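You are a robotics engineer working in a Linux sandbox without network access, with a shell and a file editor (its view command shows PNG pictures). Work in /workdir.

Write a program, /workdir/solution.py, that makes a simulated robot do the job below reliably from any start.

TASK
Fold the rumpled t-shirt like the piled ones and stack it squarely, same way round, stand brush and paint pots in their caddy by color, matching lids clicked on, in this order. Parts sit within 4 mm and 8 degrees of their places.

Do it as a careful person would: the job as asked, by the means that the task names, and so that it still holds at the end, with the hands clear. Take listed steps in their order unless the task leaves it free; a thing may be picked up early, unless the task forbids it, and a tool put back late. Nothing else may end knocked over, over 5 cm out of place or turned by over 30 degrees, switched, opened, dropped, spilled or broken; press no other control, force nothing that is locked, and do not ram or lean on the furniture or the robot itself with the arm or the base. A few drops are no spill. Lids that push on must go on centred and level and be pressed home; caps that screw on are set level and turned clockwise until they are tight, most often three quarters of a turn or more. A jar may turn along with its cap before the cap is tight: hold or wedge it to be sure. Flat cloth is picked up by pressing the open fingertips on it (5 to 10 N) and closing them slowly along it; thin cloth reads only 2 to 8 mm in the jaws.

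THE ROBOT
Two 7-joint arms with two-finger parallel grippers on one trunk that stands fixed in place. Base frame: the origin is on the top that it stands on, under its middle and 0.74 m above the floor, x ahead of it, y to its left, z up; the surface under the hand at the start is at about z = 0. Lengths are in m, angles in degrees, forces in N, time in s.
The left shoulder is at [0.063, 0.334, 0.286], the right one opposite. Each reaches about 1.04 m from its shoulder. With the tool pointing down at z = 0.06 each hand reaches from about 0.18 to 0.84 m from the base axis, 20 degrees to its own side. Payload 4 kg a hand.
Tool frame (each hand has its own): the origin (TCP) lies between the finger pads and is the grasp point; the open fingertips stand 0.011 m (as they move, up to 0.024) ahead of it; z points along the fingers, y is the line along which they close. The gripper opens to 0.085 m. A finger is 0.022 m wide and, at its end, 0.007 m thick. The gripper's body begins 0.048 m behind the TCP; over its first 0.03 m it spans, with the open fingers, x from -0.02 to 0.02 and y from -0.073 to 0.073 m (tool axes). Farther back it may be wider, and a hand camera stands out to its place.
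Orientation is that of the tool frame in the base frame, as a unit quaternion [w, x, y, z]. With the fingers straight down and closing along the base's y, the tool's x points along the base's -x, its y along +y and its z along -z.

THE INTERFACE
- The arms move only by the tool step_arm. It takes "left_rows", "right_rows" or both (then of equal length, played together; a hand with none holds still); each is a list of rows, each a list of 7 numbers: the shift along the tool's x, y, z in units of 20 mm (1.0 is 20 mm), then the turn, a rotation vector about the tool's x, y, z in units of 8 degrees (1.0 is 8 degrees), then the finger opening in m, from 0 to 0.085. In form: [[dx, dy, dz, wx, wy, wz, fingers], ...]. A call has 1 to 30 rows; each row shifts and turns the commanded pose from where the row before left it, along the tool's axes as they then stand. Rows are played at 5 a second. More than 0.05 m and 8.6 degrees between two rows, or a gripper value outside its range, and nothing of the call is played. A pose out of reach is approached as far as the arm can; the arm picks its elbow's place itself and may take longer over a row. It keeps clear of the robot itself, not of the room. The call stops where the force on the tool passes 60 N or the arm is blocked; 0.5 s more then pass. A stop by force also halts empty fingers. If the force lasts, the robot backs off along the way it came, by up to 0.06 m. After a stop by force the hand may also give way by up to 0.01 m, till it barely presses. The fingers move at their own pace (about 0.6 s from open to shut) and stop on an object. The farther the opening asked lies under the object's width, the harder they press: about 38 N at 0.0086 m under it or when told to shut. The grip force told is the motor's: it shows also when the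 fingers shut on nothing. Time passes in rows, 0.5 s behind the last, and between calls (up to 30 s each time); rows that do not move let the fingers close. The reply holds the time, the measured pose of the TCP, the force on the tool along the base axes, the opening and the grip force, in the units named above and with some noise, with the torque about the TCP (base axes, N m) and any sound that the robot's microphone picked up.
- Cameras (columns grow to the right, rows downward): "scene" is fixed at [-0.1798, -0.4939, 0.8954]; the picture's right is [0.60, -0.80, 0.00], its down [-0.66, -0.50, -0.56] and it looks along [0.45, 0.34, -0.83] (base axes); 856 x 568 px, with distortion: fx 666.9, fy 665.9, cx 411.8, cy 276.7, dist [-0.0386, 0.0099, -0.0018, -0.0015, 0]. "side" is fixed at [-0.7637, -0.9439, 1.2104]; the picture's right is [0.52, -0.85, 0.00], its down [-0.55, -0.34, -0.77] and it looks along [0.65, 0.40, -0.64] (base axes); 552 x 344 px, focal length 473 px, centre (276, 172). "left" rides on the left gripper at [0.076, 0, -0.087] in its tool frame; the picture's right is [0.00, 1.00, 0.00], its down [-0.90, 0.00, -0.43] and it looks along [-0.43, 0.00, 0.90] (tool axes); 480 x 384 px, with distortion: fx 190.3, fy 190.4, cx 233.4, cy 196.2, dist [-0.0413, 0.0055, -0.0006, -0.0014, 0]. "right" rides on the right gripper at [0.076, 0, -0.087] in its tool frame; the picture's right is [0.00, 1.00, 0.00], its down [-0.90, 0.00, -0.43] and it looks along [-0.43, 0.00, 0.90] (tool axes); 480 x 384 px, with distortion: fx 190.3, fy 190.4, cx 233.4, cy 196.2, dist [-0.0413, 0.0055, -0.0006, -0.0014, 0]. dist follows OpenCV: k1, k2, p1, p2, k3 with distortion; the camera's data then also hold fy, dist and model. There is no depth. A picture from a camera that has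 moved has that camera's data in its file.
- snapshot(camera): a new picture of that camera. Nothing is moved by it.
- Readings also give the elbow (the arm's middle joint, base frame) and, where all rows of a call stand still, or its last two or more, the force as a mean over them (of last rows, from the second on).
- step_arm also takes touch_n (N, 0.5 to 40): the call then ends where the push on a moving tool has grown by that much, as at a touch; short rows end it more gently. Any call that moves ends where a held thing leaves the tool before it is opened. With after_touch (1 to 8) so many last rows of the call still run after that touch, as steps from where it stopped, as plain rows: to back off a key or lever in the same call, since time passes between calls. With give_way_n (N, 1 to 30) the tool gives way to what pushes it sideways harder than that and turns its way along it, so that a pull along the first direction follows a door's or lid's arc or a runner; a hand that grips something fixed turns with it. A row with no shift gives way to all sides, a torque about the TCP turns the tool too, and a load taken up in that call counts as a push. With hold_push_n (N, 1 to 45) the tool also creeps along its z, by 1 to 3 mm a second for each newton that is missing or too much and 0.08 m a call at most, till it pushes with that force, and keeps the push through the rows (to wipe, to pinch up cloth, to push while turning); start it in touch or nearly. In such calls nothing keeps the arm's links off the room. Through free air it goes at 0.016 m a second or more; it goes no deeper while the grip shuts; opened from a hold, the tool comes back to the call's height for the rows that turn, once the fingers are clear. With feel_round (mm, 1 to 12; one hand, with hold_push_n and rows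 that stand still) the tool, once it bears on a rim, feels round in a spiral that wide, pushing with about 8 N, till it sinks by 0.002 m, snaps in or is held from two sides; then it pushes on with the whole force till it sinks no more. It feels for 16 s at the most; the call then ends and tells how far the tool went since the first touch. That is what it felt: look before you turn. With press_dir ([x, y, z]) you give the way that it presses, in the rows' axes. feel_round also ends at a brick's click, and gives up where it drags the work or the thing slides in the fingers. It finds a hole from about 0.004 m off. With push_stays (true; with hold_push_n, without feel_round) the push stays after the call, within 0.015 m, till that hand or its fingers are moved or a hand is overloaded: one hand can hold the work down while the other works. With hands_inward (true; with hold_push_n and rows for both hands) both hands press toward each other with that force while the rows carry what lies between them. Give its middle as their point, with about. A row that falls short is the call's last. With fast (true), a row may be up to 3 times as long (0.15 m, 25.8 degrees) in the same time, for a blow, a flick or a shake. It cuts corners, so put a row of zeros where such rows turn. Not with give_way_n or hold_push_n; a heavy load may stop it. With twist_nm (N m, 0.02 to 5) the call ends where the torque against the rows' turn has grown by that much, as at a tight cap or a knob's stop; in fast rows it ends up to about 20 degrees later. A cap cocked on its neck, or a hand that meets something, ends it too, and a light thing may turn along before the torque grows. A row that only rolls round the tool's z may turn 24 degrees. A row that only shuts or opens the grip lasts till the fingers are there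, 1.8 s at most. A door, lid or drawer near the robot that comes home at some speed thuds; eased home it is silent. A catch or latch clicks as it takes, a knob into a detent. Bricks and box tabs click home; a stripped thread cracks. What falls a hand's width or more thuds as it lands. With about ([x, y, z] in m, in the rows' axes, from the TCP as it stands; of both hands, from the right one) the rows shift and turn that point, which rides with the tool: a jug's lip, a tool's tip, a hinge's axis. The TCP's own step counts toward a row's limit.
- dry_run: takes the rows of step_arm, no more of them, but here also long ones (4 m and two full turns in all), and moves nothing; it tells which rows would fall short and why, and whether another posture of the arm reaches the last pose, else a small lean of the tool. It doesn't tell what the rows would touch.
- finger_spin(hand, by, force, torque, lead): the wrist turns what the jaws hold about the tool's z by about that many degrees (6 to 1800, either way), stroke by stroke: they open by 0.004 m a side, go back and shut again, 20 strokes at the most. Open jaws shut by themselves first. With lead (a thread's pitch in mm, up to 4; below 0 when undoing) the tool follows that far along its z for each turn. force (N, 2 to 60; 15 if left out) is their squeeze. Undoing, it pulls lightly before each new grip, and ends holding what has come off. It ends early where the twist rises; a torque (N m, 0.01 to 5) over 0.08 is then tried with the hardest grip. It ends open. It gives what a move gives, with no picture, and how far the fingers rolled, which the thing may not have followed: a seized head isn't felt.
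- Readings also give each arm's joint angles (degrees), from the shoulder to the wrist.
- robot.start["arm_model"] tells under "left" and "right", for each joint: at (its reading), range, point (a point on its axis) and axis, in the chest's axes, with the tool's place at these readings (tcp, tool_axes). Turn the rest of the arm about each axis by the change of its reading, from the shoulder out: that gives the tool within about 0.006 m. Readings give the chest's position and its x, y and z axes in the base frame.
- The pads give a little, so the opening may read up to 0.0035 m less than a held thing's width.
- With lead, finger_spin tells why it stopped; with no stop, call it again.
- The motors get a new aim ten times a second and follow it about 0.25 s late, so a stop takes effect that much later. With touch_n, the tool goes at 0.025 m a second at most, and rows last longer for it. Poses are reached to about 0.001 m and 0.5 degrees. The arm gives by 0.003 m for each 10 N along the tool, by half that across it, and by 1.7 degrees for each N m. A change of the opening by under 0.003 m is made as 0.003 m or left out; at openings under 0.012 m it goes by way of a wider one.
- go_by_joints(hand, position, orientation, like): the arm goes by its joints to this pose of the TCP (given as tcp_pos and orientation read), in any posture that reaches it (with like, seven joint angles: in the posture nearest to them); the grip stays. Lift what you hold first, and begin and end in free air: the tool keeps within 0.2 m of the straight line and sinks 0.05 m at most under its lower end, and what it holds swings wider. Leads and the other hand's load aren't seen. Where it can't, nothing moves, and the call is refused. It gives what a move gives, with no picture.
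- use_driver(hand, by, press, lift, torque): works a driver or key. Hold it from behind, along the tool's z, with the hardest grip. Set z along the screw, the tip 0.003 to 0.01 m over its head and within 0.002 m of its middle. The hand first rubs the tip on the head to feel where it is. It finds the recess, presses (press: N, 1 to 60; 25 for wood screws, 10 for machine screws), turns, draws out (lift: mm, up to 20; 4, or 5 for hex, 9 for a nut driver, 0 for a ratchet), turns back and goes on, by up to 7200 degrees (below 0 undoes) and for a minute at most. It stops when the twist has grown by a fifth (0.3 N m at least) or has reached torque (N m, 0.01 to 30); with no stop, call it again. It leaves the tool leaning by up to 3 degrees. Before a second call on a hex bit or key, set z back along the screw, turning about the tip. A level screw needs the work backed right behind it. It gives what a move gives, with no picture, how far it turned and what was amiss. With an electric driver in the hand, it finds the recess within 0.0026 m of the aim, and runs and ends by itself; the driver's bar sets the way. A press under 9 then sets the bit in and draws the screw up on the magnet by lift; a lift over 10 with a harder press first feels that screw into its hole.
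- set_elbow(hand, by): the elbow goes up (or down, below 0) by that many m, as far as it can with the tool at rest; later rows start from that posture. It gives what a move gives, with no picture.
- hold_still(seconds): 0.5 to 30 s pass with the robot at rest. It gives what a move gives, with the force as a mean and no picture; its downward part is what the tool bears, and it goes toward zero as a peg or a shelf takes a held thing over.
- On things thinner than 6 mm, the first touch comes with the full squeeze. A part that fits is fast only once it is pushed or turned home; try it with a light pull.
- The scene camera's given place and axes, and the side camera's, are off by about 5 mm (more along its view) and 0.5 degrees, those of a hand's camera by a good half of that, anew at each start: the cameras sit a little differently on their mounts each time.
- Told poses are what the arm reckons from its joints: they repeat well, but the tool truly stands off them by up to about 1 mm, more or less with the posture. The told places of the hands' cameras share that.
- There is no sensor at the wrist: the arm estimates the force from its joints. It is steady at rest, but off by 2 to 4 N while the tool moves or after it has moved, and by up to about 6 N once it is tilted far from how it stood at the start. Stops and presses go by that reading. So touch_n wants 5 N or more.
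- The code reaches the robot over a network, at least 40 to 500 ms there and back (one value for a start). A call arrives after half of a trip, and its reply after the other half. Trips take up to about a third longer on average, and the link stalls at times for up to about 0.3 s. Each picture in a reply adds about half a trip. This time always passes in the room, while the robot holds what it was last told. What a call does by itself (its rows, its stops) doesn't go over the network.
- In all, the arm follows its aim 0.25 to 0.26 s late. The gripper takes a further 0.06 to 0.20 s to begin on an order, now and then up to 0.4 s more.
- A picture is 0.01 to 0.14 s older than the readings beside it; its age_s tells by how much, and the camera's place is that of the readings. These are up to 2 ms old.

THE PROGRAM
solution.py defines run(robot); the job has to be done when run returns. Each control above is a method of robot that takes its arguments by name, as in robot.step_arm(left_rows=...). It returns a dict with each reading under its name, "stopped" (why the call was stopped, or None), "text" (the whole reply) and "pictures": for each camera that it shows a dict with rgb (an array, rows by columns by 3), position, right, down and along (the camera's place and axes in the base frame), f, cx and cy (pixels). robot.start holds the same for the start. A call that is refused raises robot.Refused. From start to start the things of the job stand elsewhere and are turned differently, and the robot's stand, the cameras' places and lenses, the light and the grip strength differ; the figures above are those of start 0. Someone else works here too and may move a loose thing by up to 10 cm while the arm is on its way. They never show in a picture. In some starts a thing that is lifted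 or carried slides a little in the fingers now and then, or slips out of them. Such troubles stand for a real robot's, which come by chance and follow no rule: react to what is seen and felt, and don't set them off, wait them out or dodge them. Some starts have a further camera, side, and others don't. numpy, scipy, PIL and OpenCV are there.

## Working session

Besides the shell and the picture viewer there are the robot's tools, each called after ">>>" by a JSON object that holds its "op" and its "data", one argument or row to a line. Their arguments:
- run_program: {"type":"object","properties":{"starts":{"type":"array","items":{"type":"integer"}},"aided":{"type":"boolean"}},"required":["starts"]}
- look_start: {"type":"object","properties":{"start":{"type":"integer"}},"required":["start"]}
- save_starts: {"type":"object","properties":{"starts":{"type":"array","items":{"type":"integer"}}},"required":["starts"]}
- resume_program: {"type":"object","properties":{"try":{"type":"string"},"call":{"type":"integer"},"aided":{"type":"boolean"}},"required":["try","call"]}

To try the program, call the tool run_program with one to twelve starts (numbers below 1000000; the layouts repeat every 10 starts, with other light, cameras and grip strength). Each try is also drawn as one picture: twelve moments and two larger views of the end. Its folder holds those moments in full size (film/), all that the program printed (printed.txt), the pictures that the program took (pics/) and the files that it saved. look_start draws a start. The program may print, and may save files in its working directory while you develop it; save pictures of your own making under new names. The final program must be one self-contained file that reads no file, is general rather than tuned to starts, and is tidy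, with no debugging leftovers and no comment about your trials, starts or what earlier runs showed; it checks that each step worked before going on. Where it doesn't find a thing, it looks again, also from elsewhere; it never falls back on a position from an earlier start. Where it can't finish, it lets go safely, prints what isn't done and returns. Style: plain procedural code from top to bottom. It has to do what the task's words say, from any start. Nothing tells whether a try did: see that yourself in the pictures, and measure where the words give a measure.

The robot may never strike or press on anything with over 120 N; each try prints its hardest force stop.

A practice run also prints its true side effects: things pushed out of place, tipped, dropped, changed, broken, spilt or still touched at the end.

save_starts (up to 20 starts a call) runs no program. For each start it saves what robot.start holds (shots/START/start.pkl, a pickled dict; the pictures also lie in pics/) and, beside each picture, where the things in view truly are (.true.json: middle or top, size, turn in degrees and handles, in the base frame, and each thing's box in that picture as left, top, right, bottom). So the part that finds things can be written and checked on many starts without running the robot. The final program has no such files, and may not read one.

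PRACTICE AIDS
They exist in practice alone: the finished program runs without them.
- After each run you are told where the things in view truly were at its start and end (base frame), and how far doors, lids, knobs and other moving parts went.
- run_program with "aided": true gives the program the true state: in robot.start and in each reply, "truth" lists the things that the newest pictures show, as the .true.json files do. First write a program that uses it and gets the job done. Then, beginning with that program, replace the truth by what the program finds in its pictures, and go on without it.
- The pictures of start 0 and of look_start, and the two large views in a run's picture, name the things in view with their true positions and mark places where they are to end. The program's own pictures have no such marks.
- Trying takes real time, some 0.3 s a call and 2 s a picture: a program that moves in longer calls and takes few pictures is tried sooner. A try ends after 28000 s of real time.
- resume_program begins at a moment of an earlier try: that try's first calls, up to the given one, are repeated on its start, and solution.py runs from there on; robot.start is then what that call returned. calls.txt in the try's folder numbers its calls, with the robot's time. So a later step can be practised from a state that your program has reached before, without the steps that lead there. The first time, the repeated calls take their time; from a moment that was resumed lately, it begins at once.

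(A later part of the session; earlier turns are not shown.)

View /workdir/v/z.png

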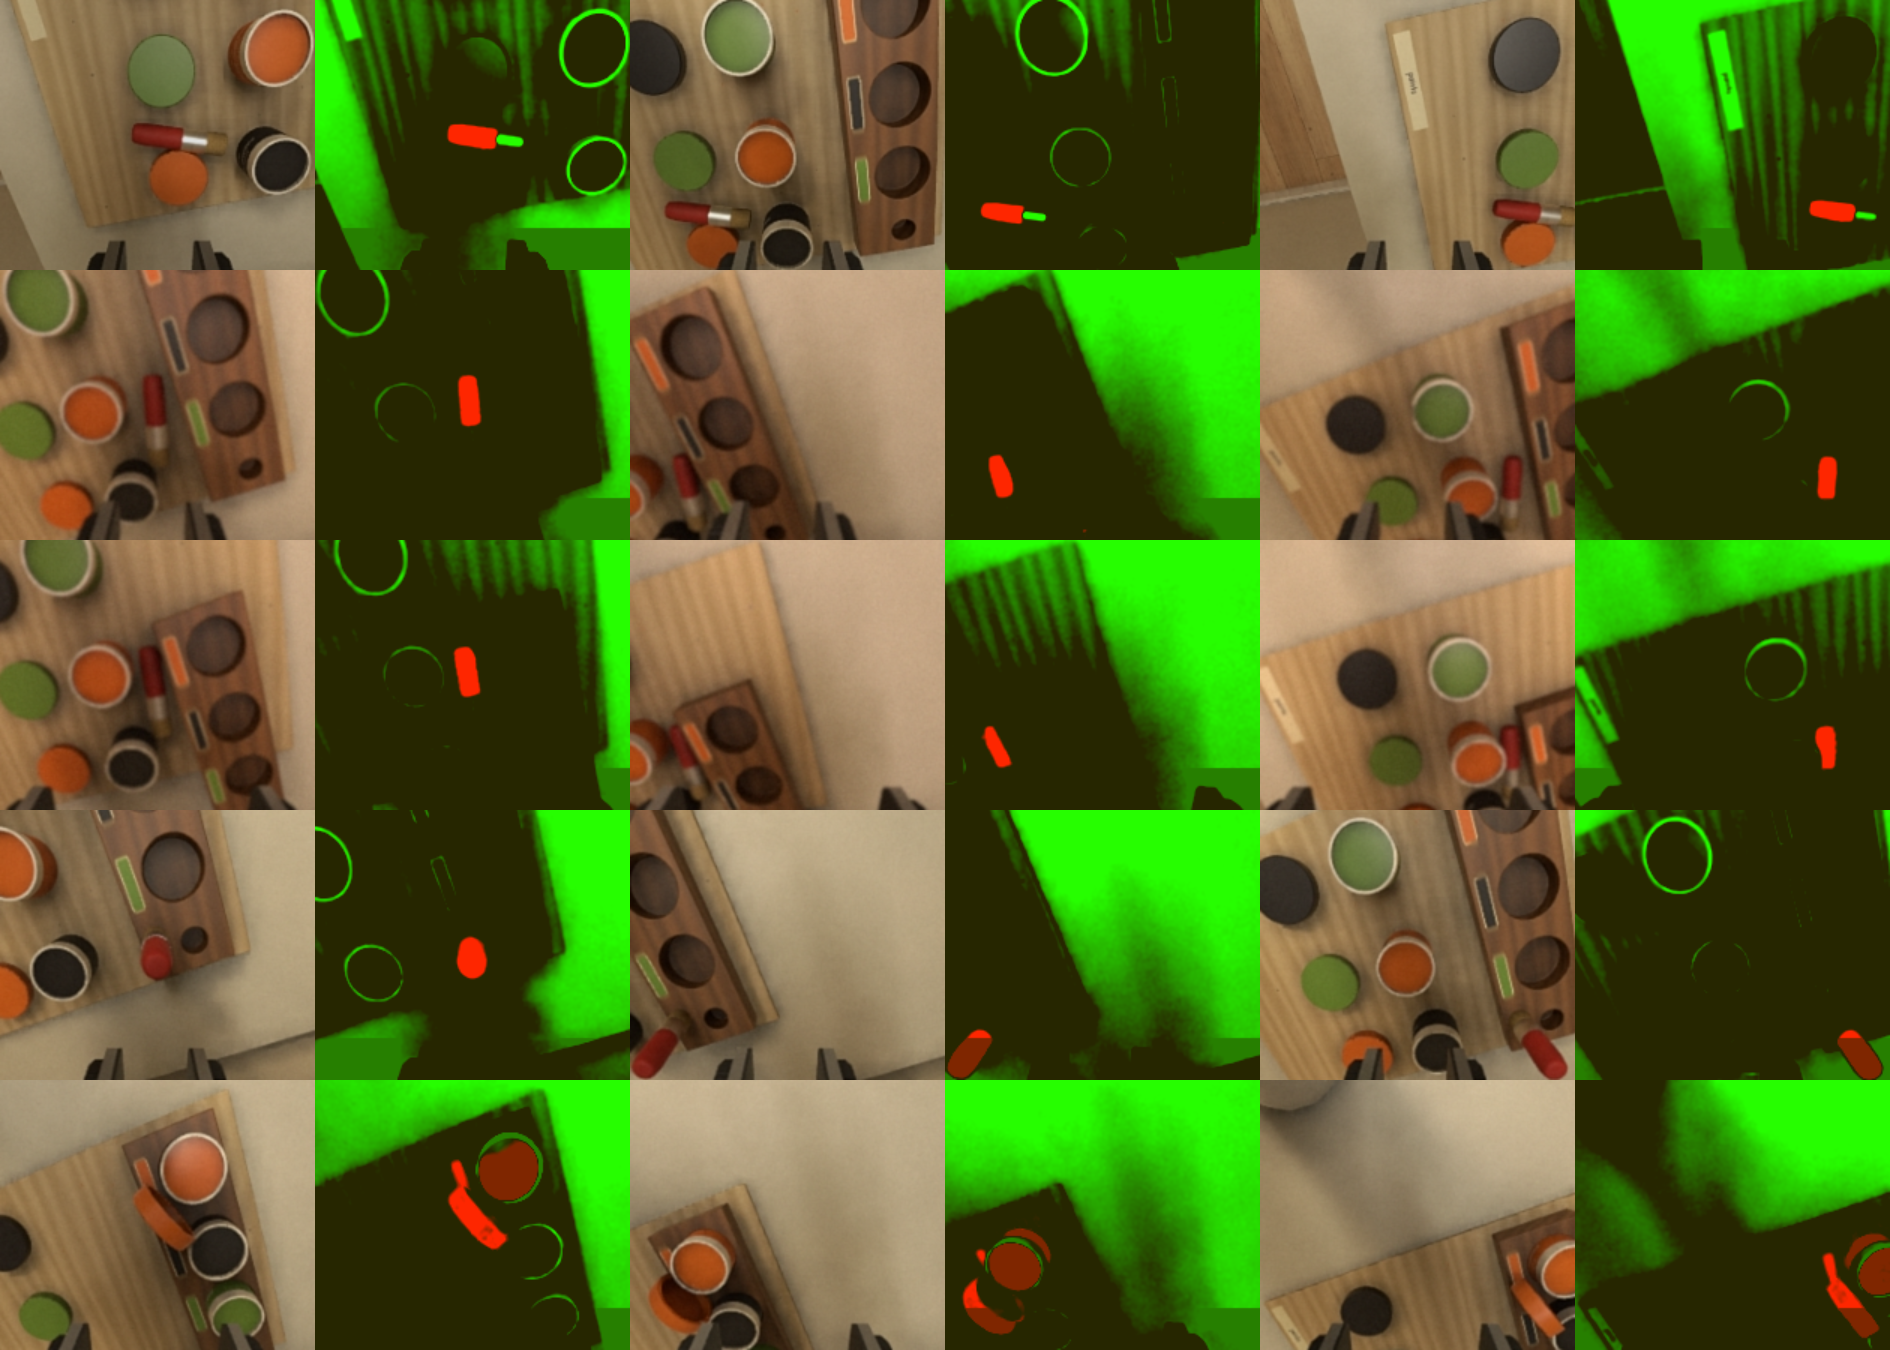

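```bash
cd /workdir; ls; wc -l src/*.py; cat solution.py; cat drops.py
```

```text
__pycache__
build.sh
calib.py
carry.py
dev.py
devinit.py
drops.py
dry1.py
dry2.py
dry3.py
evmax.py
exp1.py
exp2.py
fitdev.py
full.py
last.py
lay_view.sh
lib.py
main.py
main_047.py
main_059.py
mont.py
paint.py
pics
review.py
rows.py
runs
seq.py
seq2.py
shirt.py
shots
show.py
solution.py
spy.py
src
src_old1
src_old2
src_old3
src_old4
src_old5
src_old6
src_old7
src_old8
stackview.py
stages.py
start0
t1.py
t10.py
t11.py
t12.py
t13.py
t14.py
t15.py
t16.py
t17.py
t18.py
t19.py
t2.py
t20.py
t21.py
t22.py
t23.py
t24.py
t25.py
t26.py
t27.py
t28.py
t29.py
t3.py
t30.py
t31.py
t32.py
t33.py
t34.py
t35.py
t36.py
t37.py
t38.py
t39.py
t4.py
t40.py
t41.py
t5.py
t6.py
t7.py
t8.py
t9.py
v
viz.py
woods.pkl
zoo.py
zoolib.py
  249 src/a_core.py
  145 src/b1_shirt_see.py
  424 src/b2_shirt_do.py
  274 src/c_paint_see.py
  435 src/d_paint_do.py
   28 src/z_run.py
 1555 total
exec(open('/workdir/drops.py').read())
def PLAN(n,rng):
    plan={('pot',k):rng.uniform(0.6,0.9) for k in range(3)} if n%2==0 else {('lid',k):rng.uniform(0.62,0.92) for k in range(3)}
    if n%3==0: plan['brush',3]=rng.uniform(0.5,0.9)
    return plan
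import sys; sys.path.insert(0,'/workdir')
from devinit import *
NAMES=['orange','black','green']
def name_of(kind,number): return 'stencil brush' if kind=='brush' else NAMES[number]+(' paint pot' if kind=='pot' else ' pot lid')
trace(M,'is_seated','after_slide','find_thing','take','target_for','calibrate_camera','put_back','press_lid','see_from_three_sides','set_right','grip','turn_over','is_overturned')
def run(robot):
    robot=Spy(robot); n=startno(); rng=np.random.default_rng(n); plan=PLAN(n,rng); log('PLAN',plan)
    real=M.carry; realtake=M.take
    def truth(tag,kind,number):
        t=robot.thing(name_of(kind,number))
        log(tag,kind,number,t and ('caddy',in_frame(np.array(t['centre'][:2]),job['caddy']).round(3),'at',t['centre'],'tilt',t['tilt']))
    def carry(kind,number,held,target):
        if (kind,number) not in plan: return real(kind,number,held,target)
        f=plan.pop((kind,number)); mv=M.move
        def move(hand,up,over,**k):
            M.move=mv; now=pose_of(hand); mid=over.copy(); end=over.copy()
            d=length(over[:2]-now[:2]); g=min(1.0,f+0.05/d)
            for i in (0,1,3,4,5): mid[i]=now[i]+f*(over[i]-now[i]); end[i]=now[i]+g*(over[i]-now[i])
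            end[6]=2*RADIUS[kind]+0.012
            mv(hand,up,mid,end,**k); log('DROPPED',kind,number,round(f,2)); mv(hand,way(opening=end[6]))
            mv(hand,way(z=0.15),way(lean=(0,0)))
            return False
        M.move=move
        return real(kind,number,held,target)
    realfind=M.find_thing
    def find(kind,number):
        r=realfind(kind,number); truth('TRUTH',kind,number); return r
    def fold():
        find_wall(); move('left',way((0.25,0.3),z=0.3,yaw=135))
    M.carry=carry; M.fold_shirt=fold; M.find_thing=find
    M.run(robot)
```

```bash
cd /workdir; cat src/d_paint_do.py
```

```text
# ---------------------------------------------------------------- brush, pots and lids

PAINT_HAND = "right"
CLOSE_VIEW, CADDY_VIEW, WIDE_VIEW = 0.135, 0.17, 0.25
FARTHEST_FROM_CADDY = 0.35
GRIP_DEPTH = {"brush": 0.022, "pot": 0.017, "lid": 0.0105}


def paint_yaw(point):
    """A yaw that keeps the camera on the arm's side and the fingers beside the caddy's row."""
    if job["caddy"] is None:
        return bearing(PAINT_HAND, point) + 250
    out = bearing(PAINT_HAND, job["caddy"][0])
    along = wrap(job["caddy"][1], out + 275, 180)
    return min(np.clip(out + 310, along - 20, along + 20), bearing(PAINT_HAND, point) + 338)


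def paint_view(target, z, yaw=None, slant=0.15):
    """A picture of a place from above. The hand keeps off the wall that stands beyond the caddy."""
    view = view_pose(PAINT_HAND, target, z, paint_yaw(target) if yaw is None else yaw, slant)
    if job["caddy"] is not None:
        view[:2] -= toward(job["wall"][1] - 90) * max(aside_of(view[:2]) - aside_of(job["caddy"][0]) - 0.16, 0)
    rise = [way(z=CLOSE_VIEW)] if pose_of(PAINT_HAND)[2] < CLOSE_VIEW - 0.01 else []
    move(PAINT_HAND, *rise, view)
    return look(PAINT_HAND)


def search_places(first):
    """Where to look: at first, then round it on the sides that face the robot."""
    steps = ((0, 0), (-0.02, 0.12), (-0.04, -0.12), (-0.12, 0.0), (-0.05, 0.24), (-0.12, -0.2))
    return [first[:2] + turned(step, bearing(PAINT_HAND, first)) for step in steps]


def middle_label(caddy):
    return caddy[0] + turned(HOLES[1] + LABEL_ASIDE, caddy[1])


def find_caddy():
    """Look for the caddy till it shows from close above. Returns what is in its three pot holes, or None."""
    last = job["caddy"]
    first = SHOULDER[PAINT_HAND][:2] + 0.33 * toward(-15) if last is None else last[0]
    tries = [] if last is None else [(middle_label(last), CADDY_VIEW)]
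    for around, z in tries + [(place, WIDE_VIEW) for place in search_places(first)]:
        for _ in range(3):
            caddy, contents = caddy_in(paint_view(around, z), around, last)
            if caddy is None:
                break
            if z < WIDE_VIEW and length(middle_label(caddy) - around) < 0.025:
                job["caddy"] = caddy
                return contents
            around, z = middle_label(caddy), CADDY_VIEW
    return None


def calibrate_camera():
    """Find how the hand's camera sits on its mount, from views of the caddy's holes at three yaws."""
    for _ in range(3):
        if find_caddy() is None:
            break
        middle, angle = job["caddy"]
        pictures = [paint_view(middle, 0.16, paint_yaw(middle) - turn) for turn in (200, 100, 0)]
        marks = [(view, number, project(picture, hole)) for view, picture in enumerate(pictures)
                 for number, hole in holes_in(picture, job["caddy"]).items()]

        def misses(guess):
            holes = holes_of((guess[6:8], np.degrees(guess[8])))
            cameras = [corrected(picture, guess) for picture in pictures]
            pixels = [project(cameras[view], holes[number]) - pixel for view, number, pixel in marks]
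            return np.r_[np.ravel(pixels) / 0.3, guess[:3] / 0.003, guess[3:6] / 0.005]

        fit = least_squares(misses, np.r_[np.zeros(6), middle, np.radians(angle)], x_scale=0.001, loss="soft_l1")
        if len({view for view, _, _ in marks}) > 1 and np.sqrt(np.mean(fit.fun ** 2)) < 2:
            job["mount"][PAINT_HAND] = job["mount"][PAINT_HAND] + fit.x[:6]
            job["caddy"] = fit.x[6:8], np.degrees(fit.x[8])
            job["labels"] = label_colours(corrected(pictures[1], fit.x), job["caddy"])
            job["woods"] = wood_tints(corrected(pictures[2], fit.x), job["caddy"])
            if len(marks) >= 8 and np.isfinite([*job["labels"], *job["woods"]]).all():
                return
    raise RuntimeError("the caddy with its holes and labels cannot be made out")


def hole_for(colour):
    """The number of the hole whose label has the nearest hue. Glare only adds grey, and shade only scales."""
    hues = [label - label.mean() for label in job["labels"]]
    return int(np.argmin([distance_to_line(colour - colour.mean(), 0.55 * hue, 1.2 * hue) for hue in hues]))


def free_place():
    """The place on the bare table where fallen things are stood up."""
    return spot(0.05, 0.3)


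def ground_at(place):
    """The height of what a loose thing at a place stands on."""
    if (abs(in_frame(place[:2], job["caddy"])) < CADDY_HALF).all():
        return CADDY_TOP
    return 0.0 if length(place[:2] - free_place()) < 0.08 else BOARD_TOP


def is_in_work_area(place):
    return distance_to_line(place[:2], job["caddy"][0], free_place()) < FARTHEST_FROM_CADDY


def note_loose_things(picture, around):
    """Remember where the things show that are not yet in their holes. Returns them as (kind, hole number)."""
    foot = ground_at(around)
    found = [(("brush", BRUSH_HOLE), top) for top in [brush_in(picture, around, foot)] if top is not None]
    tops = at_height(holes_of(job["caddy"]), SEAT["pot"] + HEIGHT["pot"])
    taken = [project(picture, tops[number]) for _, number in job["seated"]]
    for kind in ("pot", "lid") if foot < CADDY_TOP else ("pot",):
        for top, colour in discs_in(picture, around, kind, foot):
            thing = kind, hole_for(colour)
            if thing not in job["seated"] and all(length(other - project(picture, top)) > 12 for other in taken):
                found.append((thing, top))
                taken.append(project(picture, top))
    found = {thing: top for thing, top in reversed(found)
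             if thing not in job["seated"] and ground_at(top) == foot and is_in_work_area(top)}
    job["last seen"].update(found)
    return found


def room_at(thing, places, z):
    """How far places are from the caddy and from the other things, where these stand higher than z."""
    others = [(top, RADIUS[other[0]]) for other, top in job["last seen"].items() if other != thing]
    others += [(at_height(from_frame([along, 0], job["caddy"]), CADDY_TOP), CADDY_HALF[1]) for along in np.arange(-8, 9) / 100]
    return min([length(places - top[:2]).min() - radius for top, radius in others if top[2] > z], default=1)


def finger_room(thing, tips, width, yaw):
    """The room that the open fingers have round a thing with their tips at a place, up to what is enough."""
    fingers = tips[:2] + np.outer(np.outer([-1, 1], [width / 2 + 0.008, width / 2 + 0.02]), toward(yaw + 90))
    return min(0.012, room_at(thing, fingers, tips[2]))


def see_from_three_sides(kind, number, place):
    """The middle and the axis of a thing near a place, or None if it is not there."""
    yaw = paint_yaw(place)
    pictures = [paint_view(place[:2] + aside * toward(yaw + 90), CLOSE_VIEW + 0.015, yaw, slant)
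                for aside, slant in ((0, 0.15), (0.085, 0.42), (-0.085, 0.42))]
    return lie_in(pictures, place, kind, number)


def find_thing(kind, number):
    """Look for a loose thing till it shows from close above.

    Returns that picture, the middle of its top if it plainly stands upright, and else its middle and its axis.
    """
    thing, dismissed = (kind, number), []
    tries = [(job["last seen"][thing], CLOSE_VIEW)] if thing in job["last seen"] else []
    places = search_places(from_frame([0, -0.11], job["caddy"]))
    on_table = [free_place(), spot(0.03, 0.45), spot(-0.17, 0.3), spot(0.1, 0.17)]
    tries += [(place, WIDE_VIEW) for place in (places[0], job["caddy"][0], *places[1:], *on_table)]
    for around, z in tries:
        for _ in range(6):
            picture = paint_view(around, z)
            top = note_loose_things(picture, around).get(thing)
            patches = [top] if top is not None else [
                patch for patch in patches_in(picture, around, kind, number) if is_in_work_area(patch)
                and all(length((patch - other)[:2]) > 0.03 for other in dismissed)]
            if not patches:
                break
            place = min(patches, key=lambda patch: length(patch[:2] - around[:2]))
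            if z < WIDE_VIEW and length(place[:2] - around[:2]) < (0.004 if kind == "brush" and top is not None else 0.015):
                may_lean = kind == "brush" or room_at(thing, place[:2], 0) < RADIUS[kind] - 0.002
                if top is None or (thing in job["taken"] and may_lean):
                    lie = see_from_three_sides(kind, number, place)
                    if lie is not None and (top is None or kind == "lid" or lie[1][2] < 0.97):
                        return picture, None, lie
                if top is not None:
                    return picture, top, None
                dismissed.append(place)
            around, z = place, CLOSE_VIEW
    raise RuntimeError(f"a {kind} is not to be seen")


def holding():
    return abs(opening_of(PAINT_HAND) + 0.001 - job["gripped width"]) < 0.004


def let_go():
    move(PAINT_HAND, way(opening=job["gripped width"] + 0.011))
    move(PAINT_HAND, way(z=max(pose_of(PAINT_HAND)[2] + 0.02, CLOSE_VIEW)))


def lower(by):
    move(PAINT_HAND, way(z=pose_of(PAINT_HAND)[2] - by), stride=0.004, touch_n=7)


def approach(opening, pose, above):
    """Go down from so far above to a pose, the fingers open. Tells whether nothing was touched."""
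    move(PAINT_HAND, way(pose[:2], yaw=pose[3], lean=pose[4:6], opening=opening), way(z=pose[2] + above))
    return move(PAINT_HAND, way(pose[:3]), stride=0.005, touch_n=9)


def grip(width, place):
    """Shut the fingers at a place close by. Tells whether they hold that width; if not, they leave."""
    job["gripped width"] = width
    move(PAINT_HAND, way(place[:3], opening=0))
    if holding():
        return True
    let_go()
    return False


def set_right(kind, number, middle, axis):
    """Bring a thing that lies or leans to the free place, and turn it upright there. Returns where to look for it.

    One that lies is gripped anew aslant for that. With no room at its sides, it is taken by its ends and only brought there.
    """
    tilt, place = np.degrees(np.arccos(axis[2])), free_place()
    lies = kind != "lid" and tilt > (45 if kind == "brush" else 65)
    angle = heading(axis) if tilt > 12 else paint_yaw(middle)
    grips = [(2 * RADIUS[kind], turn) for turn in ((0, -15, 15) if tilt > 12 else range(0, -180, -15))]
    if lies and tilt > 80:
        grips.append((HEIGHT[kind], 90))
    options = [(at_height(middle[:2] + shift * toward(angle + turn), middle[2] - 0.012), width, angle + turn)
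               for width, turn in grips for shift in (0, -0.005, 0.005)]
    tips, width, yaw = max(options, key=lambda option: round(finger_room((kind, number), *option), 3))
    yaw = yaw_near(PAINT_HAND, middle, wrap(yaw, bearing(PAINT_HAND, middle) + 180))
    free_yaw = bearing(PAINT_HAND, place) + 270

    def slanted(lean, z):
        return way(at_fingertips(at_height(place, z), free_yaw, lean * toward(free_yaw), width)[:6])

    pose = at_fingertips(tips, yaw, reach_lean(PAINT_HAND, middle), width)
    if not approach(width + 0.011, pose, 0.09 - tips[2]):
        pose[2] = pose_of(PAINT_HAND)[2] + 0.004
        move(PAINT_HAND, way(z=pose[2]))
    if not grip(width, pose):
        return middle
    lean = tilt - 90 if lies else min(tilt, 40) * (tilt > 12)
    if not move(PAINT_HAND, way(z=CLOSE_VIEW + 0.01), slanted(0, 0.12), slanted(lean, 0.05), stride=0.025) or not holding():
        let_go()
        return middle
    lower(0.052)
    if lies and width < HEIGHT[kind]:
        move(PAINT_HAND, way(opening=width + 0.008))
        move(PAINT_HAND, *[slanted(each, 0.003) for each in np.linspace(lean, -50, 6)])
        move(PAINT_HAND, way(opening=0))
        if holding() and move(PAINT_HAND, slanted(-50, 0.06), slanted(40, 0.06), slanted(40, HEIGHT[kind] / 2 + 0.005)):
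            lower(0.025)
    let_go()
    move(PAINT_HAND, way(lean=(0, 0)))
    return at_height(place, HEIGHT[kind])


def turn_over():
    """Bring the held lid to the free place and give it two quarter turns there. Returns where to look for it."""
    place, width = free_place(), job["gripped width"]
    yaw = bearing(PAINT_HAND, place) + 270

    def slanted(lean, z, corner):
        """The pose that has the lid's middle at height z, and just inside one corner of the finger pads."""
        pose = way(yaw=yaw, lean=lean * toward(yaw))
        pose[:3] = at_height(place, z) - tool_axes(pose) @ [0.008 * corner, 0, tip_ahead(width) - 0.003]
        return pose

    flat, on_edge = HEIGHT["lid"] / 2, RADIUS["lid"]
    move(PAINT_HAND, way(z=CLOSE_VIEW), slanted(0, 0.11, 0), slanted(0, flat + 0.012, 0), stride=0.025)
    # On its edge a lid falls easily toward its closed side, so the first turn goes a little farther.
    for corner, first_lean, last_lean, before, after in ((-1, 0, 47, flat, on_edge), (1, 47, 40, on_edge, flat)):
        if holding():
            lower(0.018)
            move(PAINT_HAND, way(opening=width + 0.012))
            move(PAINT_HAND, *[slanted(lean, before, corner) for lean in np.linspace(first_lean, -50, 8)])
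            move(PAINT_HAND, way(opening=0))
        if holding():
            move(PAINT_HAND, slanted(-50, 0.045, corner), slanted(last_lean, 0.045, corner), slanted(last_lean, after + 0.01, corner))
    if holding():
        lower(0.018)
    let_go()
    move(PAINT_HAND, way(lean=(0, 0)))
    return at_height(place, HEIGHT["lid"])


def take(kind, number):
    """Grip a loose thing by its top. Returns where its top is in the tool's axes, or None if that takes another try."""
    picture, top, lie = find_thing(kind, number)
    job["taken"].add((kind, number))
    if top is None:
        job["last seen"][kind, number] = set_right(kind, number, *lie)
        return None
    width, usual, tips = 2 * RADIUS[kind], paint_yaw(top), top - [0, 0, GRIP_DEPTH[kind] + 0.01]
    yaw = max([usual, *(bearing(PAINT_HAND, top) + np.arange(170, 341, 5))],
              key=lambda yaw: finger_room((kind, number), tips, width, yaw) - 1e-5 * abs(yaw - usual))
    lean = reach_lean(PAINT_HAND, top, yaw)
    axes = tool_axes(way(yaw=yaw, lean=lean))
    place = top - axes[:, 2] * tip_ahead(width) + [0, 0, 0.011 * abs(axes[2, 0]) - GRIP_DEPTH[kind]]
    overturned = kind == "lid" and is_overturned(picture, top)
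    if kind == "lid":
        # A lid is so low that the fingertips first feel whether it lies on the board or beside it.
        approach(width + 0.016, way(place - [0, 0, 0.013], yaw=yaw, lean=lean), 0.03)
        if ground_at(top) > 0 and pose_of(PAINT_HAND)[2] < place[2] - 0.008:
            top, place = top - [0, 0, BOARD_TOP], place - [0, 0, BOARD_TOP]
    if not approach(width + 0.016, way(place, yaw=yaw, lean=lean), GRIP_DEPTH[kind] + 0.008) or not grip(width, place):
        return None
    if overturned:
        job["last seen"][kind, number] = turn_over()
        return None
    now = pose_of(PAINT_HAND)
    return (top - now[:3]) @ tool_axes(now) * [1, 0, 1]


def carry(kind, number, held, target):
    """Bring the held thing, level and just over what stands on its way, to a little above target.

    It keeps its heading where that leaves room for the fingers.
    """
    now = pose_of(PAINT_HAND)
    yaw = paint_yaw(target)
    if abs(now[3] - yaw) < (25 if kind == "brush" else 12):
        yaw = yaw_near(PAINT_HAND, target, now[3])
    lean = turned(now[4:6], yaw - now[3])
    to_foot = tool_axes(way(yaw=yaw, lean=lean)) @ held - [0, 0, HEIGHT[kind]]
    place = target - to_foot
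    tops = [top[2] for thing, top in job["last seen"].items() if thing != (kind, number)
            and distance_to_line(top[:2], now[:2], place[:2]) < RADIUS[thing[0]] + RADIUS[kind] + 0.013]
    over = max(CADDY_TOP, target[2], *tops) + GRIP_DEPTH[kind] + 0.003 - to_foot[2]
    return (move(PAINT_HAND, way(z=max(over, now[2] + 0.02)), way(place[:2], yaw=yaw, lean=lean), stride=0.025)
            and move(PAINT_HAND, way(place + [0, 0, GRIP_DEPTH[kind]]), stride=0.02) and holding())


def foot_height(kind, held):
    now = pose_of(PAINT_HAND)
    return now[2] + (tool_axes(now) @ held)[2] - HEIGHT[kind]


def after_slide(kind, held):
    """Where the held thing's top is in the tool's axes by now."""
    now = pose_of(PAINT_HAND)
    axes = tool_axes(now)
    return held - axes[2] * slide_in(look(PAINT_HAND), kind, now[:3] + axes @ held)


def put_back(kind, number, held):
    """Stand the held thing where it was taken from, to take it anew."""
    if holding() and carry(kind, number, held, job["last seen"][kind, number] - [0, 0, HEIGHT[kind] - 0.005]):
        lower(GRIP_DEPTH[kind] + 0.018)
    let_go()


def target_for(kind, number, attempt):
    """The middle of the hole that a thing goes in, or of the rim that a lid goes on.

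    If that does not show, it is None at first, and is reckoned from the caddy's place once that was looked for anew.
    """
    hole = holes_of(job["caddy"])[number]
    picture = paint_view(hole, CLOSE_VIEW, slant=0.25 if number == BRUSH_HOLE else 0.15)
    if kind != "lid":
        return holes_in(picture, job["caddy"]).get(number, hole if attempt else None)
    rims = [top for top, _ in discs_in(picture, hole, "pot", SEAT["pot"]) if length(top[:2] - hole[:2]) < 0.008]
    return rims[0] if rims else at_height(hole, SEAT["pot"] + HEIGHT["pot"]) if attempt else None


def is_seated(kind, number):
    """Whether the thing is seen at its place in the caddy."""
    contents = find_caddy()
    if kind != "brush":
        return contents is not None and contents[number][0] == kind and hole_for(contents[number][2]) == number
    hole = holes_of(job["caddy"])[number]
    top = brush_in(paint_view(hole, CLOSE_VIEW + 0.02, slant=0.25), hole, SEAT[kind])
    return top is not None and length(top[:2] - hole[:2]) < 0.008


def note_seated(kind, number):
    job["seated"].append((kind, number))
    job["last seen"][kind, number] = at_height(holes_of(job["caddy"])[number], SEAT[kind] + HEIGHT[kind])


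def stand_in_caddy(kind, number):
    for attempt in range(10):
        target = target_for(kind, number, attempt)
        held = None if target is None else take(kind, number)
        if held is not None:
            if carry(kind, number, held, target):
                lower(GRIP_DEPTH[kind] + 0.028)
                held = after_slide(kind, held)
            if foot_height(kind, held) > CADDY_TOP - 0.008:
                put_back(kind, number, held)
            else:
                let_go()
        if is_seated(kind, number):
            return note_seated(kind, number)
    raise RuntimeError(f"a {kind} does not go into its hole")


def snapped():
    return any("snap" in sound or "click" in sound for sound in job["sounds"])


def press_lid(number):
    """Press a lid that lies on its pot home with both fingertips on its rim. Tells whether it is down."""
    hole = holes_of(job["caddy"])[number]
    home = SEAT["lid"] + HEIGHT["lid"] + tip_ahead(0.03)
    move(PAINT_HAND, way(hole[:2], yaw=paint_yaw(hole), lean=(0, 0), opening=0.03), way(z=home + 0.018))
    lower(0.022)
    push(PAINT_HAND, 36, 2.5)
    down = snapped() or abs(pose_of(PAINT_HAND)[2] - home) < 0.002
    move(PAINT_HAND, way(z=CLOSE_VIEW), way(opening=OPEN))
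    return down


def click_lid_on(number):
    for attempt in range(10):
        target = target_for("lid", number, attempt)
        held = None if target is None else take("lid", number)
        job["sounds"].clear()
        if held is not None:
            if carry("lid", number, held, target):
                lower(GRIP_DEPTH["lid"] + 0.012)
                if holding() and foot_height("lid", held) > SEAT["lid"] - 0.001:
                    push(PAINT_HAND, 28, 2)
                if holding() and not snapped() and foot_height("lid", held) > SEAT["lid"] + 0.002:
                    push(PAINT_HAND, 30, 1, feel_round=3)
            if not snapped() and abs(foot_height("lid", held) - SEAT["lid"]) > 0.004:
                put_back("lid", number, held)
            else:
                let_go()
        if is_seated("lid", number) and (snapped() or press_lid(number)):
            return note_seated("lid", number)
    raise RuntimeError("a lid does not click on")


def fill_caddy():
    calibrate_camera()
    stand_in_caddy("brush", BRUSH_HOLE)
    for number in range(3):
        stand_in_caddy("pot", number)


def close_pots():
    for number in range(3):
        click_lid_on(number)
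```

```bash
cd /workdir; cat src/c_paint_see.py
```

```text
# ---------------------------------------------------------------- seeing the paint things

BOARD_TOP, CADDY_TOP = 0.006, 0.03
HEIGHT = {"brush": 0.072, "pot": 0.044, "lid": 0.012, "hole": 0.0}
RADIUS = {"brush": 0.009, "pot": 0.02, "lid": 0.0235}
SEEN_RADIUS = {"pot": 0.0192, "lid": 0.0228, "hole": 0.021}
# Along a thing's axis, from its middle: where a section begins and ends, and how painted and how pale it looks.
SECTIONS = {"brush": [(-0.036, -0.02, 0, -0.5), (-0.02, 0, 0, 0.5), (0, 0.036, 1, 0)],
            "pot": [(-0.022, -0.02, 0, 1), (-0.02, 0.011, 1, 0), (0.011, 0.022, 0, 1)],
            "lid": [(-0.006, 0.006, 1, 0)]}
SEAT = {"brush": 0.01, "pot": 0.012, "lid": 0.049, "hole": CADDY_TOP}
# In the caddy's own axes: three holes for pots, each with a colour label beside it, then the brush's.
CADDY_HALF = np.array([0.106, 0.032])
HOLES = np.array([[-0.0757, 0.006], [-0.0199, 0.006], [0.0359, 0.006], [0.0859, 0.006]])
HOLE_RADII = (0.021, 0.021, 0.021, 0.01)
BRUSH_HOLE = 3
LABEL_ASIDE = np.array([0, -0.0295])


def fit_circle(picture, middle, radius, kind, reach=0.004):
    """Fit a level circle to a "pot"'s rim, a "hole" or a "lid"'s outline: middle, radius, share that fits."""
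    middle = np.array(middle, float)
    spokes = at_height(toward(np.arange(0, 360, 6)), 0)
    design = spokes + [0, 0, 1]
    # Where a lid's side faces the camera, its outline is its lower edge.
    lower = np.outer(spokes @ (picture["position"] - middle) > radius, [0, 0, HEIGHT["lid"] * (kind == "lid")])
    pixel = length(picture["position"] - middle) / picture["f"]
    for span in (reach, 2.5 * pixel, 2 * pixel):
        offsets = np.arange(-span - 3 * pixel, span + 3 * pixel, 0.1 * pixel)
        colours = sample(picture, (middle - lower)[:, None] + spokes[:, None] * (radius + offsets)[:, None])
        seen = ndimage.minimum_filter1d(np.isfinite(colours).all((1, 2)), 3, mode="wrap")
        colours = ndimage.convolve1d(np.nan_to_num(colours), [0.25, 0.5, 0.25], axis=0, mode="wrap")
        if kind == "pot":
            response = -ndimage.gaussian_filter1d(colours[..., 2], 7, order=2) * 50
        elif kind == "hole":
            response = ndimage.gaussian_filter1d(colours[..., 0], 5, order=1) * 10
        else:
            response = length(ndimage.gaussian_filter1d(tint(colours), 8, axis=1, order=1)) * 1000
        found = offsets[30:-30][response[:, 30:-30].argmax(1)]
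        strength = np.maximum(response[:, 30:-30].max(1), 0) * seen
        trust = np.minimum(strength / max(np.median(strength), 3), 1)
        weight = trust
        for scale in (2, 1, 0.5, 0.4, 0.4):
            change = np.linalg.lstsq(design * weight[:, None], found * weight, rcond=None)[0]
            miss = found - design @ change
            weight = trust / (1 + (miss / pixel / scale) ** 2)
        middle[:2] += change[:2]
        radius += change[2]
    return middle, radius, np.mean((abs(miss) < 0.6 * pixel) & (trust > 0.3))


def ring(image, radius):
    """For each pixel, the values at 24 places round it."""
    shifts = np.round(toward(np.arange(0, 360, 15)) * radius).astype(int)
    return np.stack([np.roll(image, tuple(shift), (0, 1)) for shift in shifts])


def mostly(values):
    """The level that three quarters of the values round a ring reach."""
    return np.sort(np.nan_to_num(values, nan=-9), 0)[len(values) // 4]


def peaks(score, least, apart):
    """Indices of the local maxima over least, best first."""
    score = np.nan_to_num(score, nan=-np.inf)
    places = np.argwhere((score == ndimage.maximum_filter(score, apart)) & (score > least))
    return sorted(map(tuple, places), key=lambda place: -score[place])


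def patch_colour(picture, points):
    """The colour of a patch, from the part with the least glare."""
    colours = sample(picture, points).reshape(-1, 3)
    return np.median(colours[np.argsort(colours.min(1))[:len(colours) // 3]], 0)


def discs_in(picture, around, kind, foot):
    """Open pots, lids or holes near a place, best first: (middle of the top, colour)."""
    pitch, wanted, top = 0.00125, SEEN_RADIUS[kind], foot + HEIGHT[kind]
    points = at_height(grid(around, 0.18, pitch), top)
    colours = sample(picture, points)
    if np.isnan(colours).all():
        return []
    if kind == "pot":
        blue = np.log(colours[..., 2] + 12)
        inner, rim, outer = (ring(blue, (wanted + step) / pitch) for step in (-0.004, 0, 0.004))
        stands_out = np.median(np.nan_to_num(2 * rim - inner - outer), 0) > 0.2
        # Glare pales the paint inside the rim, and the bare table outside it is as white as the rim.
        outer = np.minimum(outer, np.nanpercentile(blue, 85) - 0.55)
        score = stands_out * (mostly(np.minimum(rim - inner + 0.15, rim - outer) + 0.2 * (rim - inner)) - 0.1)
    elif kind == "hole":
        red = np.log(colours[..., 0] + 12)
        inner, outer = (ring(red, (wanted + step) / pitch) for step in (-0.002, 0.002))
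        score = mostly(outer - inner)
    else:
        tints = tint(smooth(colours))
        inner, outer = (ring(tints, (wanted + step) / pitch) for step in (-0.004, 0.004))
        score = mostly(length(outer - inner)) - np.median(length(inner - tints), 0)
    found = []
    for place in peaks(score, 0.05, 25)[:14]:
        middle, radius, share = fit_circle(picture, points[place], wanted, kind)
        colour = patch_colour(picture, at_height(grid(middle, 0.011, 0.002), top))
        # A bright lid blurs outward over the dark caddy.
        if share > 0.42 and 0.91 < radius / wanted < (1.18 if kind == "lid" else 1.09) and np.isfinite(colour).all():
            found.append((middle, colour))
    return found


def is_overturned(picture, top):
    """Whether a lid lies hollow side up: then a ring of shade shows inside its rim."""
    rings = top[:2] + np.multiply.outer([0.004, 0.008, 0.019, 0.0198], toward(np.arange(0, 360, 10)))
    light = np.log(sample(picture, at_height(rings, top[2])).mean(2) + 12)
    return light[2:].mean() < light[:2].mean() - 0.12


def brush_in(picture, around, foot):
    """The middle of the top of the brush's red handle, supposing that it stands upright; or None."""
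    points = at_height(grid(around, 0.18, 0.001), foot + HEIGHT["brush"] - 0.016)
    tints = tint(smooth(sample(picture, points)))
    labels, count = ndimage.label(ndimage.binary_opening(paint_likeness(tints, "brush", BRUSH_HOLE) > 0, iterations=4))
    unseen = ndimage.binary_dilation(np.isnan(tints[..., 0]), iterations=3)
    blobs = [blob for blob in (labels == k + 1 for k in range(count)) if 150 < blob.sum() < 1000 and not unseen[blob].any()]
    if not blobs:
        return None
    return points[max(blobs, key=lambda blob: tints[blob, 0].mean())].mean(0) + [0, 0, 0.016]


def paint_likeness(tints, kind, number):
    """How much tints look like a thing's paint: over 0 where they do. Glare pales it, and shade makes it richer."""
    if kind == "brush":
        return 5 * np.minimum(tints[..., 0] - 0.6, tints[..., 0] + tints[..., 1] - 0.35)
    label = tint(job["labels"][number])
    miss = distance_to_line(tints, label * [0.9, 0.75, 1.02], label * [1.5, 1.6, 0.92])
    return np.minimum(2.5 * (1 - miss / (0.15 + 0.08 * length(label[:2]))), 10 * distance_to_line(tints, *job["woods"]) - 1.6)


def likeness_in(picture, kind, number):
    """For each pixel, how much it looks like a thing's paint, and how pale it is; both up to 1.

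    The fingers count for nothing, and neither does the open pot that a lid is meant for.
    """
    colours, fingers = smooth(picture["rgb"].astype(np.float32)), first_finger_row(picture) - 16
    blue = np.log(colours[..., 2] + 12)
    pale = 1.2 + 4 * (blue - np.percentile(blue[:fingers], 90))
    likeness = np.clip(np.dstack([paint_likeness(tint(colours), kind, number), pale]), -0.7, 1).astype(np.float32)
    hidden = np.zeros(blue.shape, np.uint8)
    hidden[fingers:] = 1
    top = at_height(holes_of(job["caddy"])[number], SEAT["pot"] + HEIGHT["pot"])
    if kind == "lid" and fit_circle(picture, top, SEEN_RADIUS["pot"], "pot")[2] > 0.42:
        rim = top[:2] + toward(np.arange(0, 360, 15)) * HOLE_RADII[number]
        outline = project(picture, np.r_[at_height(rim, top[2]), at_height(rim, CADDY_TOP)])
        cv2.fillConvexPoly(hidden, cv2.convexHull(outline.astype(np.int32)), 1)
    return np.minimum(likeness, 1 - hidden[..., None])


def patches_in(picture, around, kind, number):
    """The places where a patch of a thing's colour shows that is no larger than the thing."""
    points = at_height(grid(around, 0.18, 0.002), CADDY_TOP)
    paint = cv2.remap(likeness_in(picture, kind, number), project(picture, points).astype(np.float32), None, cv2.INTER_LINEAR)
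    blobs = ndimage.label(ndimage.binary_closing(paint[..., 0] > 0, iterations=2))[0]
    small = np.bincount(blobs.ravel())[blobs] * 0.002 ** 2 < 0.005
    return [points[place] for place in peaks(ndimage.uniform_filter(np.maximum(paint[..., 0], 0) * small, 15), 0.27, 25)]


def surface_of(kind):
    """Patches that cover a thing, in its own axes: their places, their normals scaled by their size, and their looks."""
    radius, step, patches = RADIUS[kind], 0.002, []
    for spoke in at_height(toward(np.arange(0, 360, 12)), 0):
        for start, end, *looks in SECTIONS[kind]:
            patches += [np.r_[radius * spoke + [0, 0, z], radius * spoke, looks] for z in np.arange(start + step / 2, end, step)]
        for out in np.arange(radius - step / 2, 0, -step):
            top = (1, 0) if out < radius - step else SECTIONS[kind][-1][2:]
            for side, looks in ((-1, SECTIONS[kind][0][2:]), (1, top)):
                patches.append(np.r_[out * spoke + [0, 0, side * HEIGHT[kind] / 2], 0, 0, side * out, looks])
    return np.split(np.array(patches), [3, 6], 1)


def lie_in(pictures, around, kind, number):
    """Fit a thing's shape to pictures from several sides: its middle and its axis, or None if it is not there."""
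    places, normals, looks = surface_of(kind)
    likenesses = [likeness_in(picture, kind, number) for picture in pictures]

    def agreement(guesses):
        """For each guess (its middle, and its tilt about x and y): the likeness summed over what shows, and how much shows."""
        turns = Rotation.from_rotvec(at_height(guesses[:, 3:], 0)).inv().as_matrix()
        alike = shown = 0
        for picture, likeness in zip(pictures, likenesses):
            sight = (picture["position"] - guesses[:, :3])[:, None]
            sizes = np.maximum((normals @ turns * sight).sum(2), 0) / length(sight) ** 3
            pixels = project(picture, places @ turns + guesses[:, None, :3]).astype(np.float32)
            alike += (sizes[..., None] * looks * cv2.remap(likeness, pixels, None, cv2.INTER_LINEAR)).sum(1)
            shown += sizes @ abs(looks)
        return alike, shown

    chance, spread = np.random.default_rng(0), np.array([0.01, 0.01, 0.015, 1.2, 1.2])
    guesses = chance.normal([*around[:2], 0.035, 0, 0], spread, (2000, 5))
    for narrowing in 0.4 * 0.8 ** np.arange(14):
        upright = np.cos(length(guesses[:, 3:]))
        guesses = guesses[(upright > -0.25) & (guesses[:, 2] - upright * HEIGHT[kind] / 2 < SEAT["lid"] + 0.008)]
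        best = guesses[np.argsort(-agreement(guesses)[0].sum(1))[:40]]
        guesses = np.r_[best, chance.normal(np.repeat(best, 8, 0), spread * narrowing)]
    alike, shown = agreement(best[:1])
    axis = Rotation.from_rotvec([*best[0, 3:], 0]).apply([0, 0, 1])
    if (alike <= [0.25, -0.3] * (shown + 1e-9)).any():
        return None
    return best[0, :3], -axis if kind == "lid" and axis[2] < 0 else axis


def slide_in(picture, kind, top):
    """How far a held pot or brush has slid down from where its top was, by the edges of its top."""
    slides = np.arange(-0.003, 0.021, 0.0005)
    away = heading(top - picture["position"])

    def tints(angle, inset):
        edge = top[:2] + toward(angle + np.arange(-20, 21, 5)) * (RADIUS[kind] - inset)
        return tint(sample(picture, np.array([at_height(edge, top[2] - slide) for slide in slides]), True).mean(1))

    if kind == "brush":
        step = (tints(away, 0.002) - tints(away, -0.002))[:, 0]
    else:
        step = sum((tints(angle, 0.001) - tints(angle, 0.005))[:, 1:] @ [1, 2.5] for angle in (away, away + 180))
    return slides[np.nan_to_num(step).argmax()]


def holes_of(caddy):
    return at_height(caddy[0] + turned(HOLES, caddy[1]), CADDY_TOP)


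def holes_in(picture, caddy):
    """The caddy's empty holes that show clearly, by their number."""
    fits = [fit_circle(picture, hole, radius, "hole", 0.006) for hole, radius in zip(holes_of(caddy), HOLE_RADII)]
    return {number: middle for number, (middle, radius, share) in enumerate(fits)
            if share > 0.65 and abs(radius - HOLE_RADII[number]) < 0.0014}


def label_colours(picture, caddy):
    patch = grid((0, 0), 0.012, 0.002) * [1, 0.15] + LABEL_ASIDE
    return np.array([patch_colour(picture, at_height(caddy[0] + turned(hole + patch, caddy[1]), CADDY_TOP))
                     for hole in HOLES[:3]])


def wood_tints(picture, caddy):
    """The tints of the board beside the caddy, and of the caddy's top beside the brush's hole."""
    patches = [at_height(from_frame(grid(middle, 0.004, 0.001) * stretch, caddy), z)
               for middle, stretch, z in (((0, -0.052), (20, 1), BOARD_TOP), ((0.085, -0.018), 1, CADDY_TOP))]
    return [np.median(tint(sample(picture, patch)), (0, 1)) for patch in patches]


def labels_show(picture, caddy):
    """Whether a label shows where the caddy would have it, once the labels are known."""
    return job["labels"] is None or (length(tint(label_colours(picture, caddy)) - tint(job["labels"])) < 0.25).any()


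def caddy_in(picture, around, last):
    """Find the caddy by its row of three: its (middle, heading) and what shows in each place.

    Its brush hole tells which way round it stands; once that is filled, its last heading does.
    """
    discs = []
    for kind in ("pot", "lid", "hole"):
        for top, colour in discs_in(picture, around, kind, SEAT[kind]):
            if all(length(project(picture, top) - project(picture, other[1])) > 12 for other in discs):
                discs.append((kind, top, colour))
    rows = []
    for row in itertools.permutations(discs, 3):
        places = np.array([top[:2] for _, top, _ in row])
        angle = heading(places[2] - places[0])
        caddy = (places - turned(HOLES[:3], angle)).mean(0), angle
        miss = length(holes_of(caddy)[:3, :2] - places).max()
        if miss < 0.0045 and (BRUSH_HOLE in holes_in(picture, caddy) if last is None
                              else abs(wrap(angle - last[1])) < 90 and labels_show(picture, caddy)):
            rows.append((miss, caddy, row))
    return min(rows, key=lambda each: each[0])[1:] if rows else (None, None)
```

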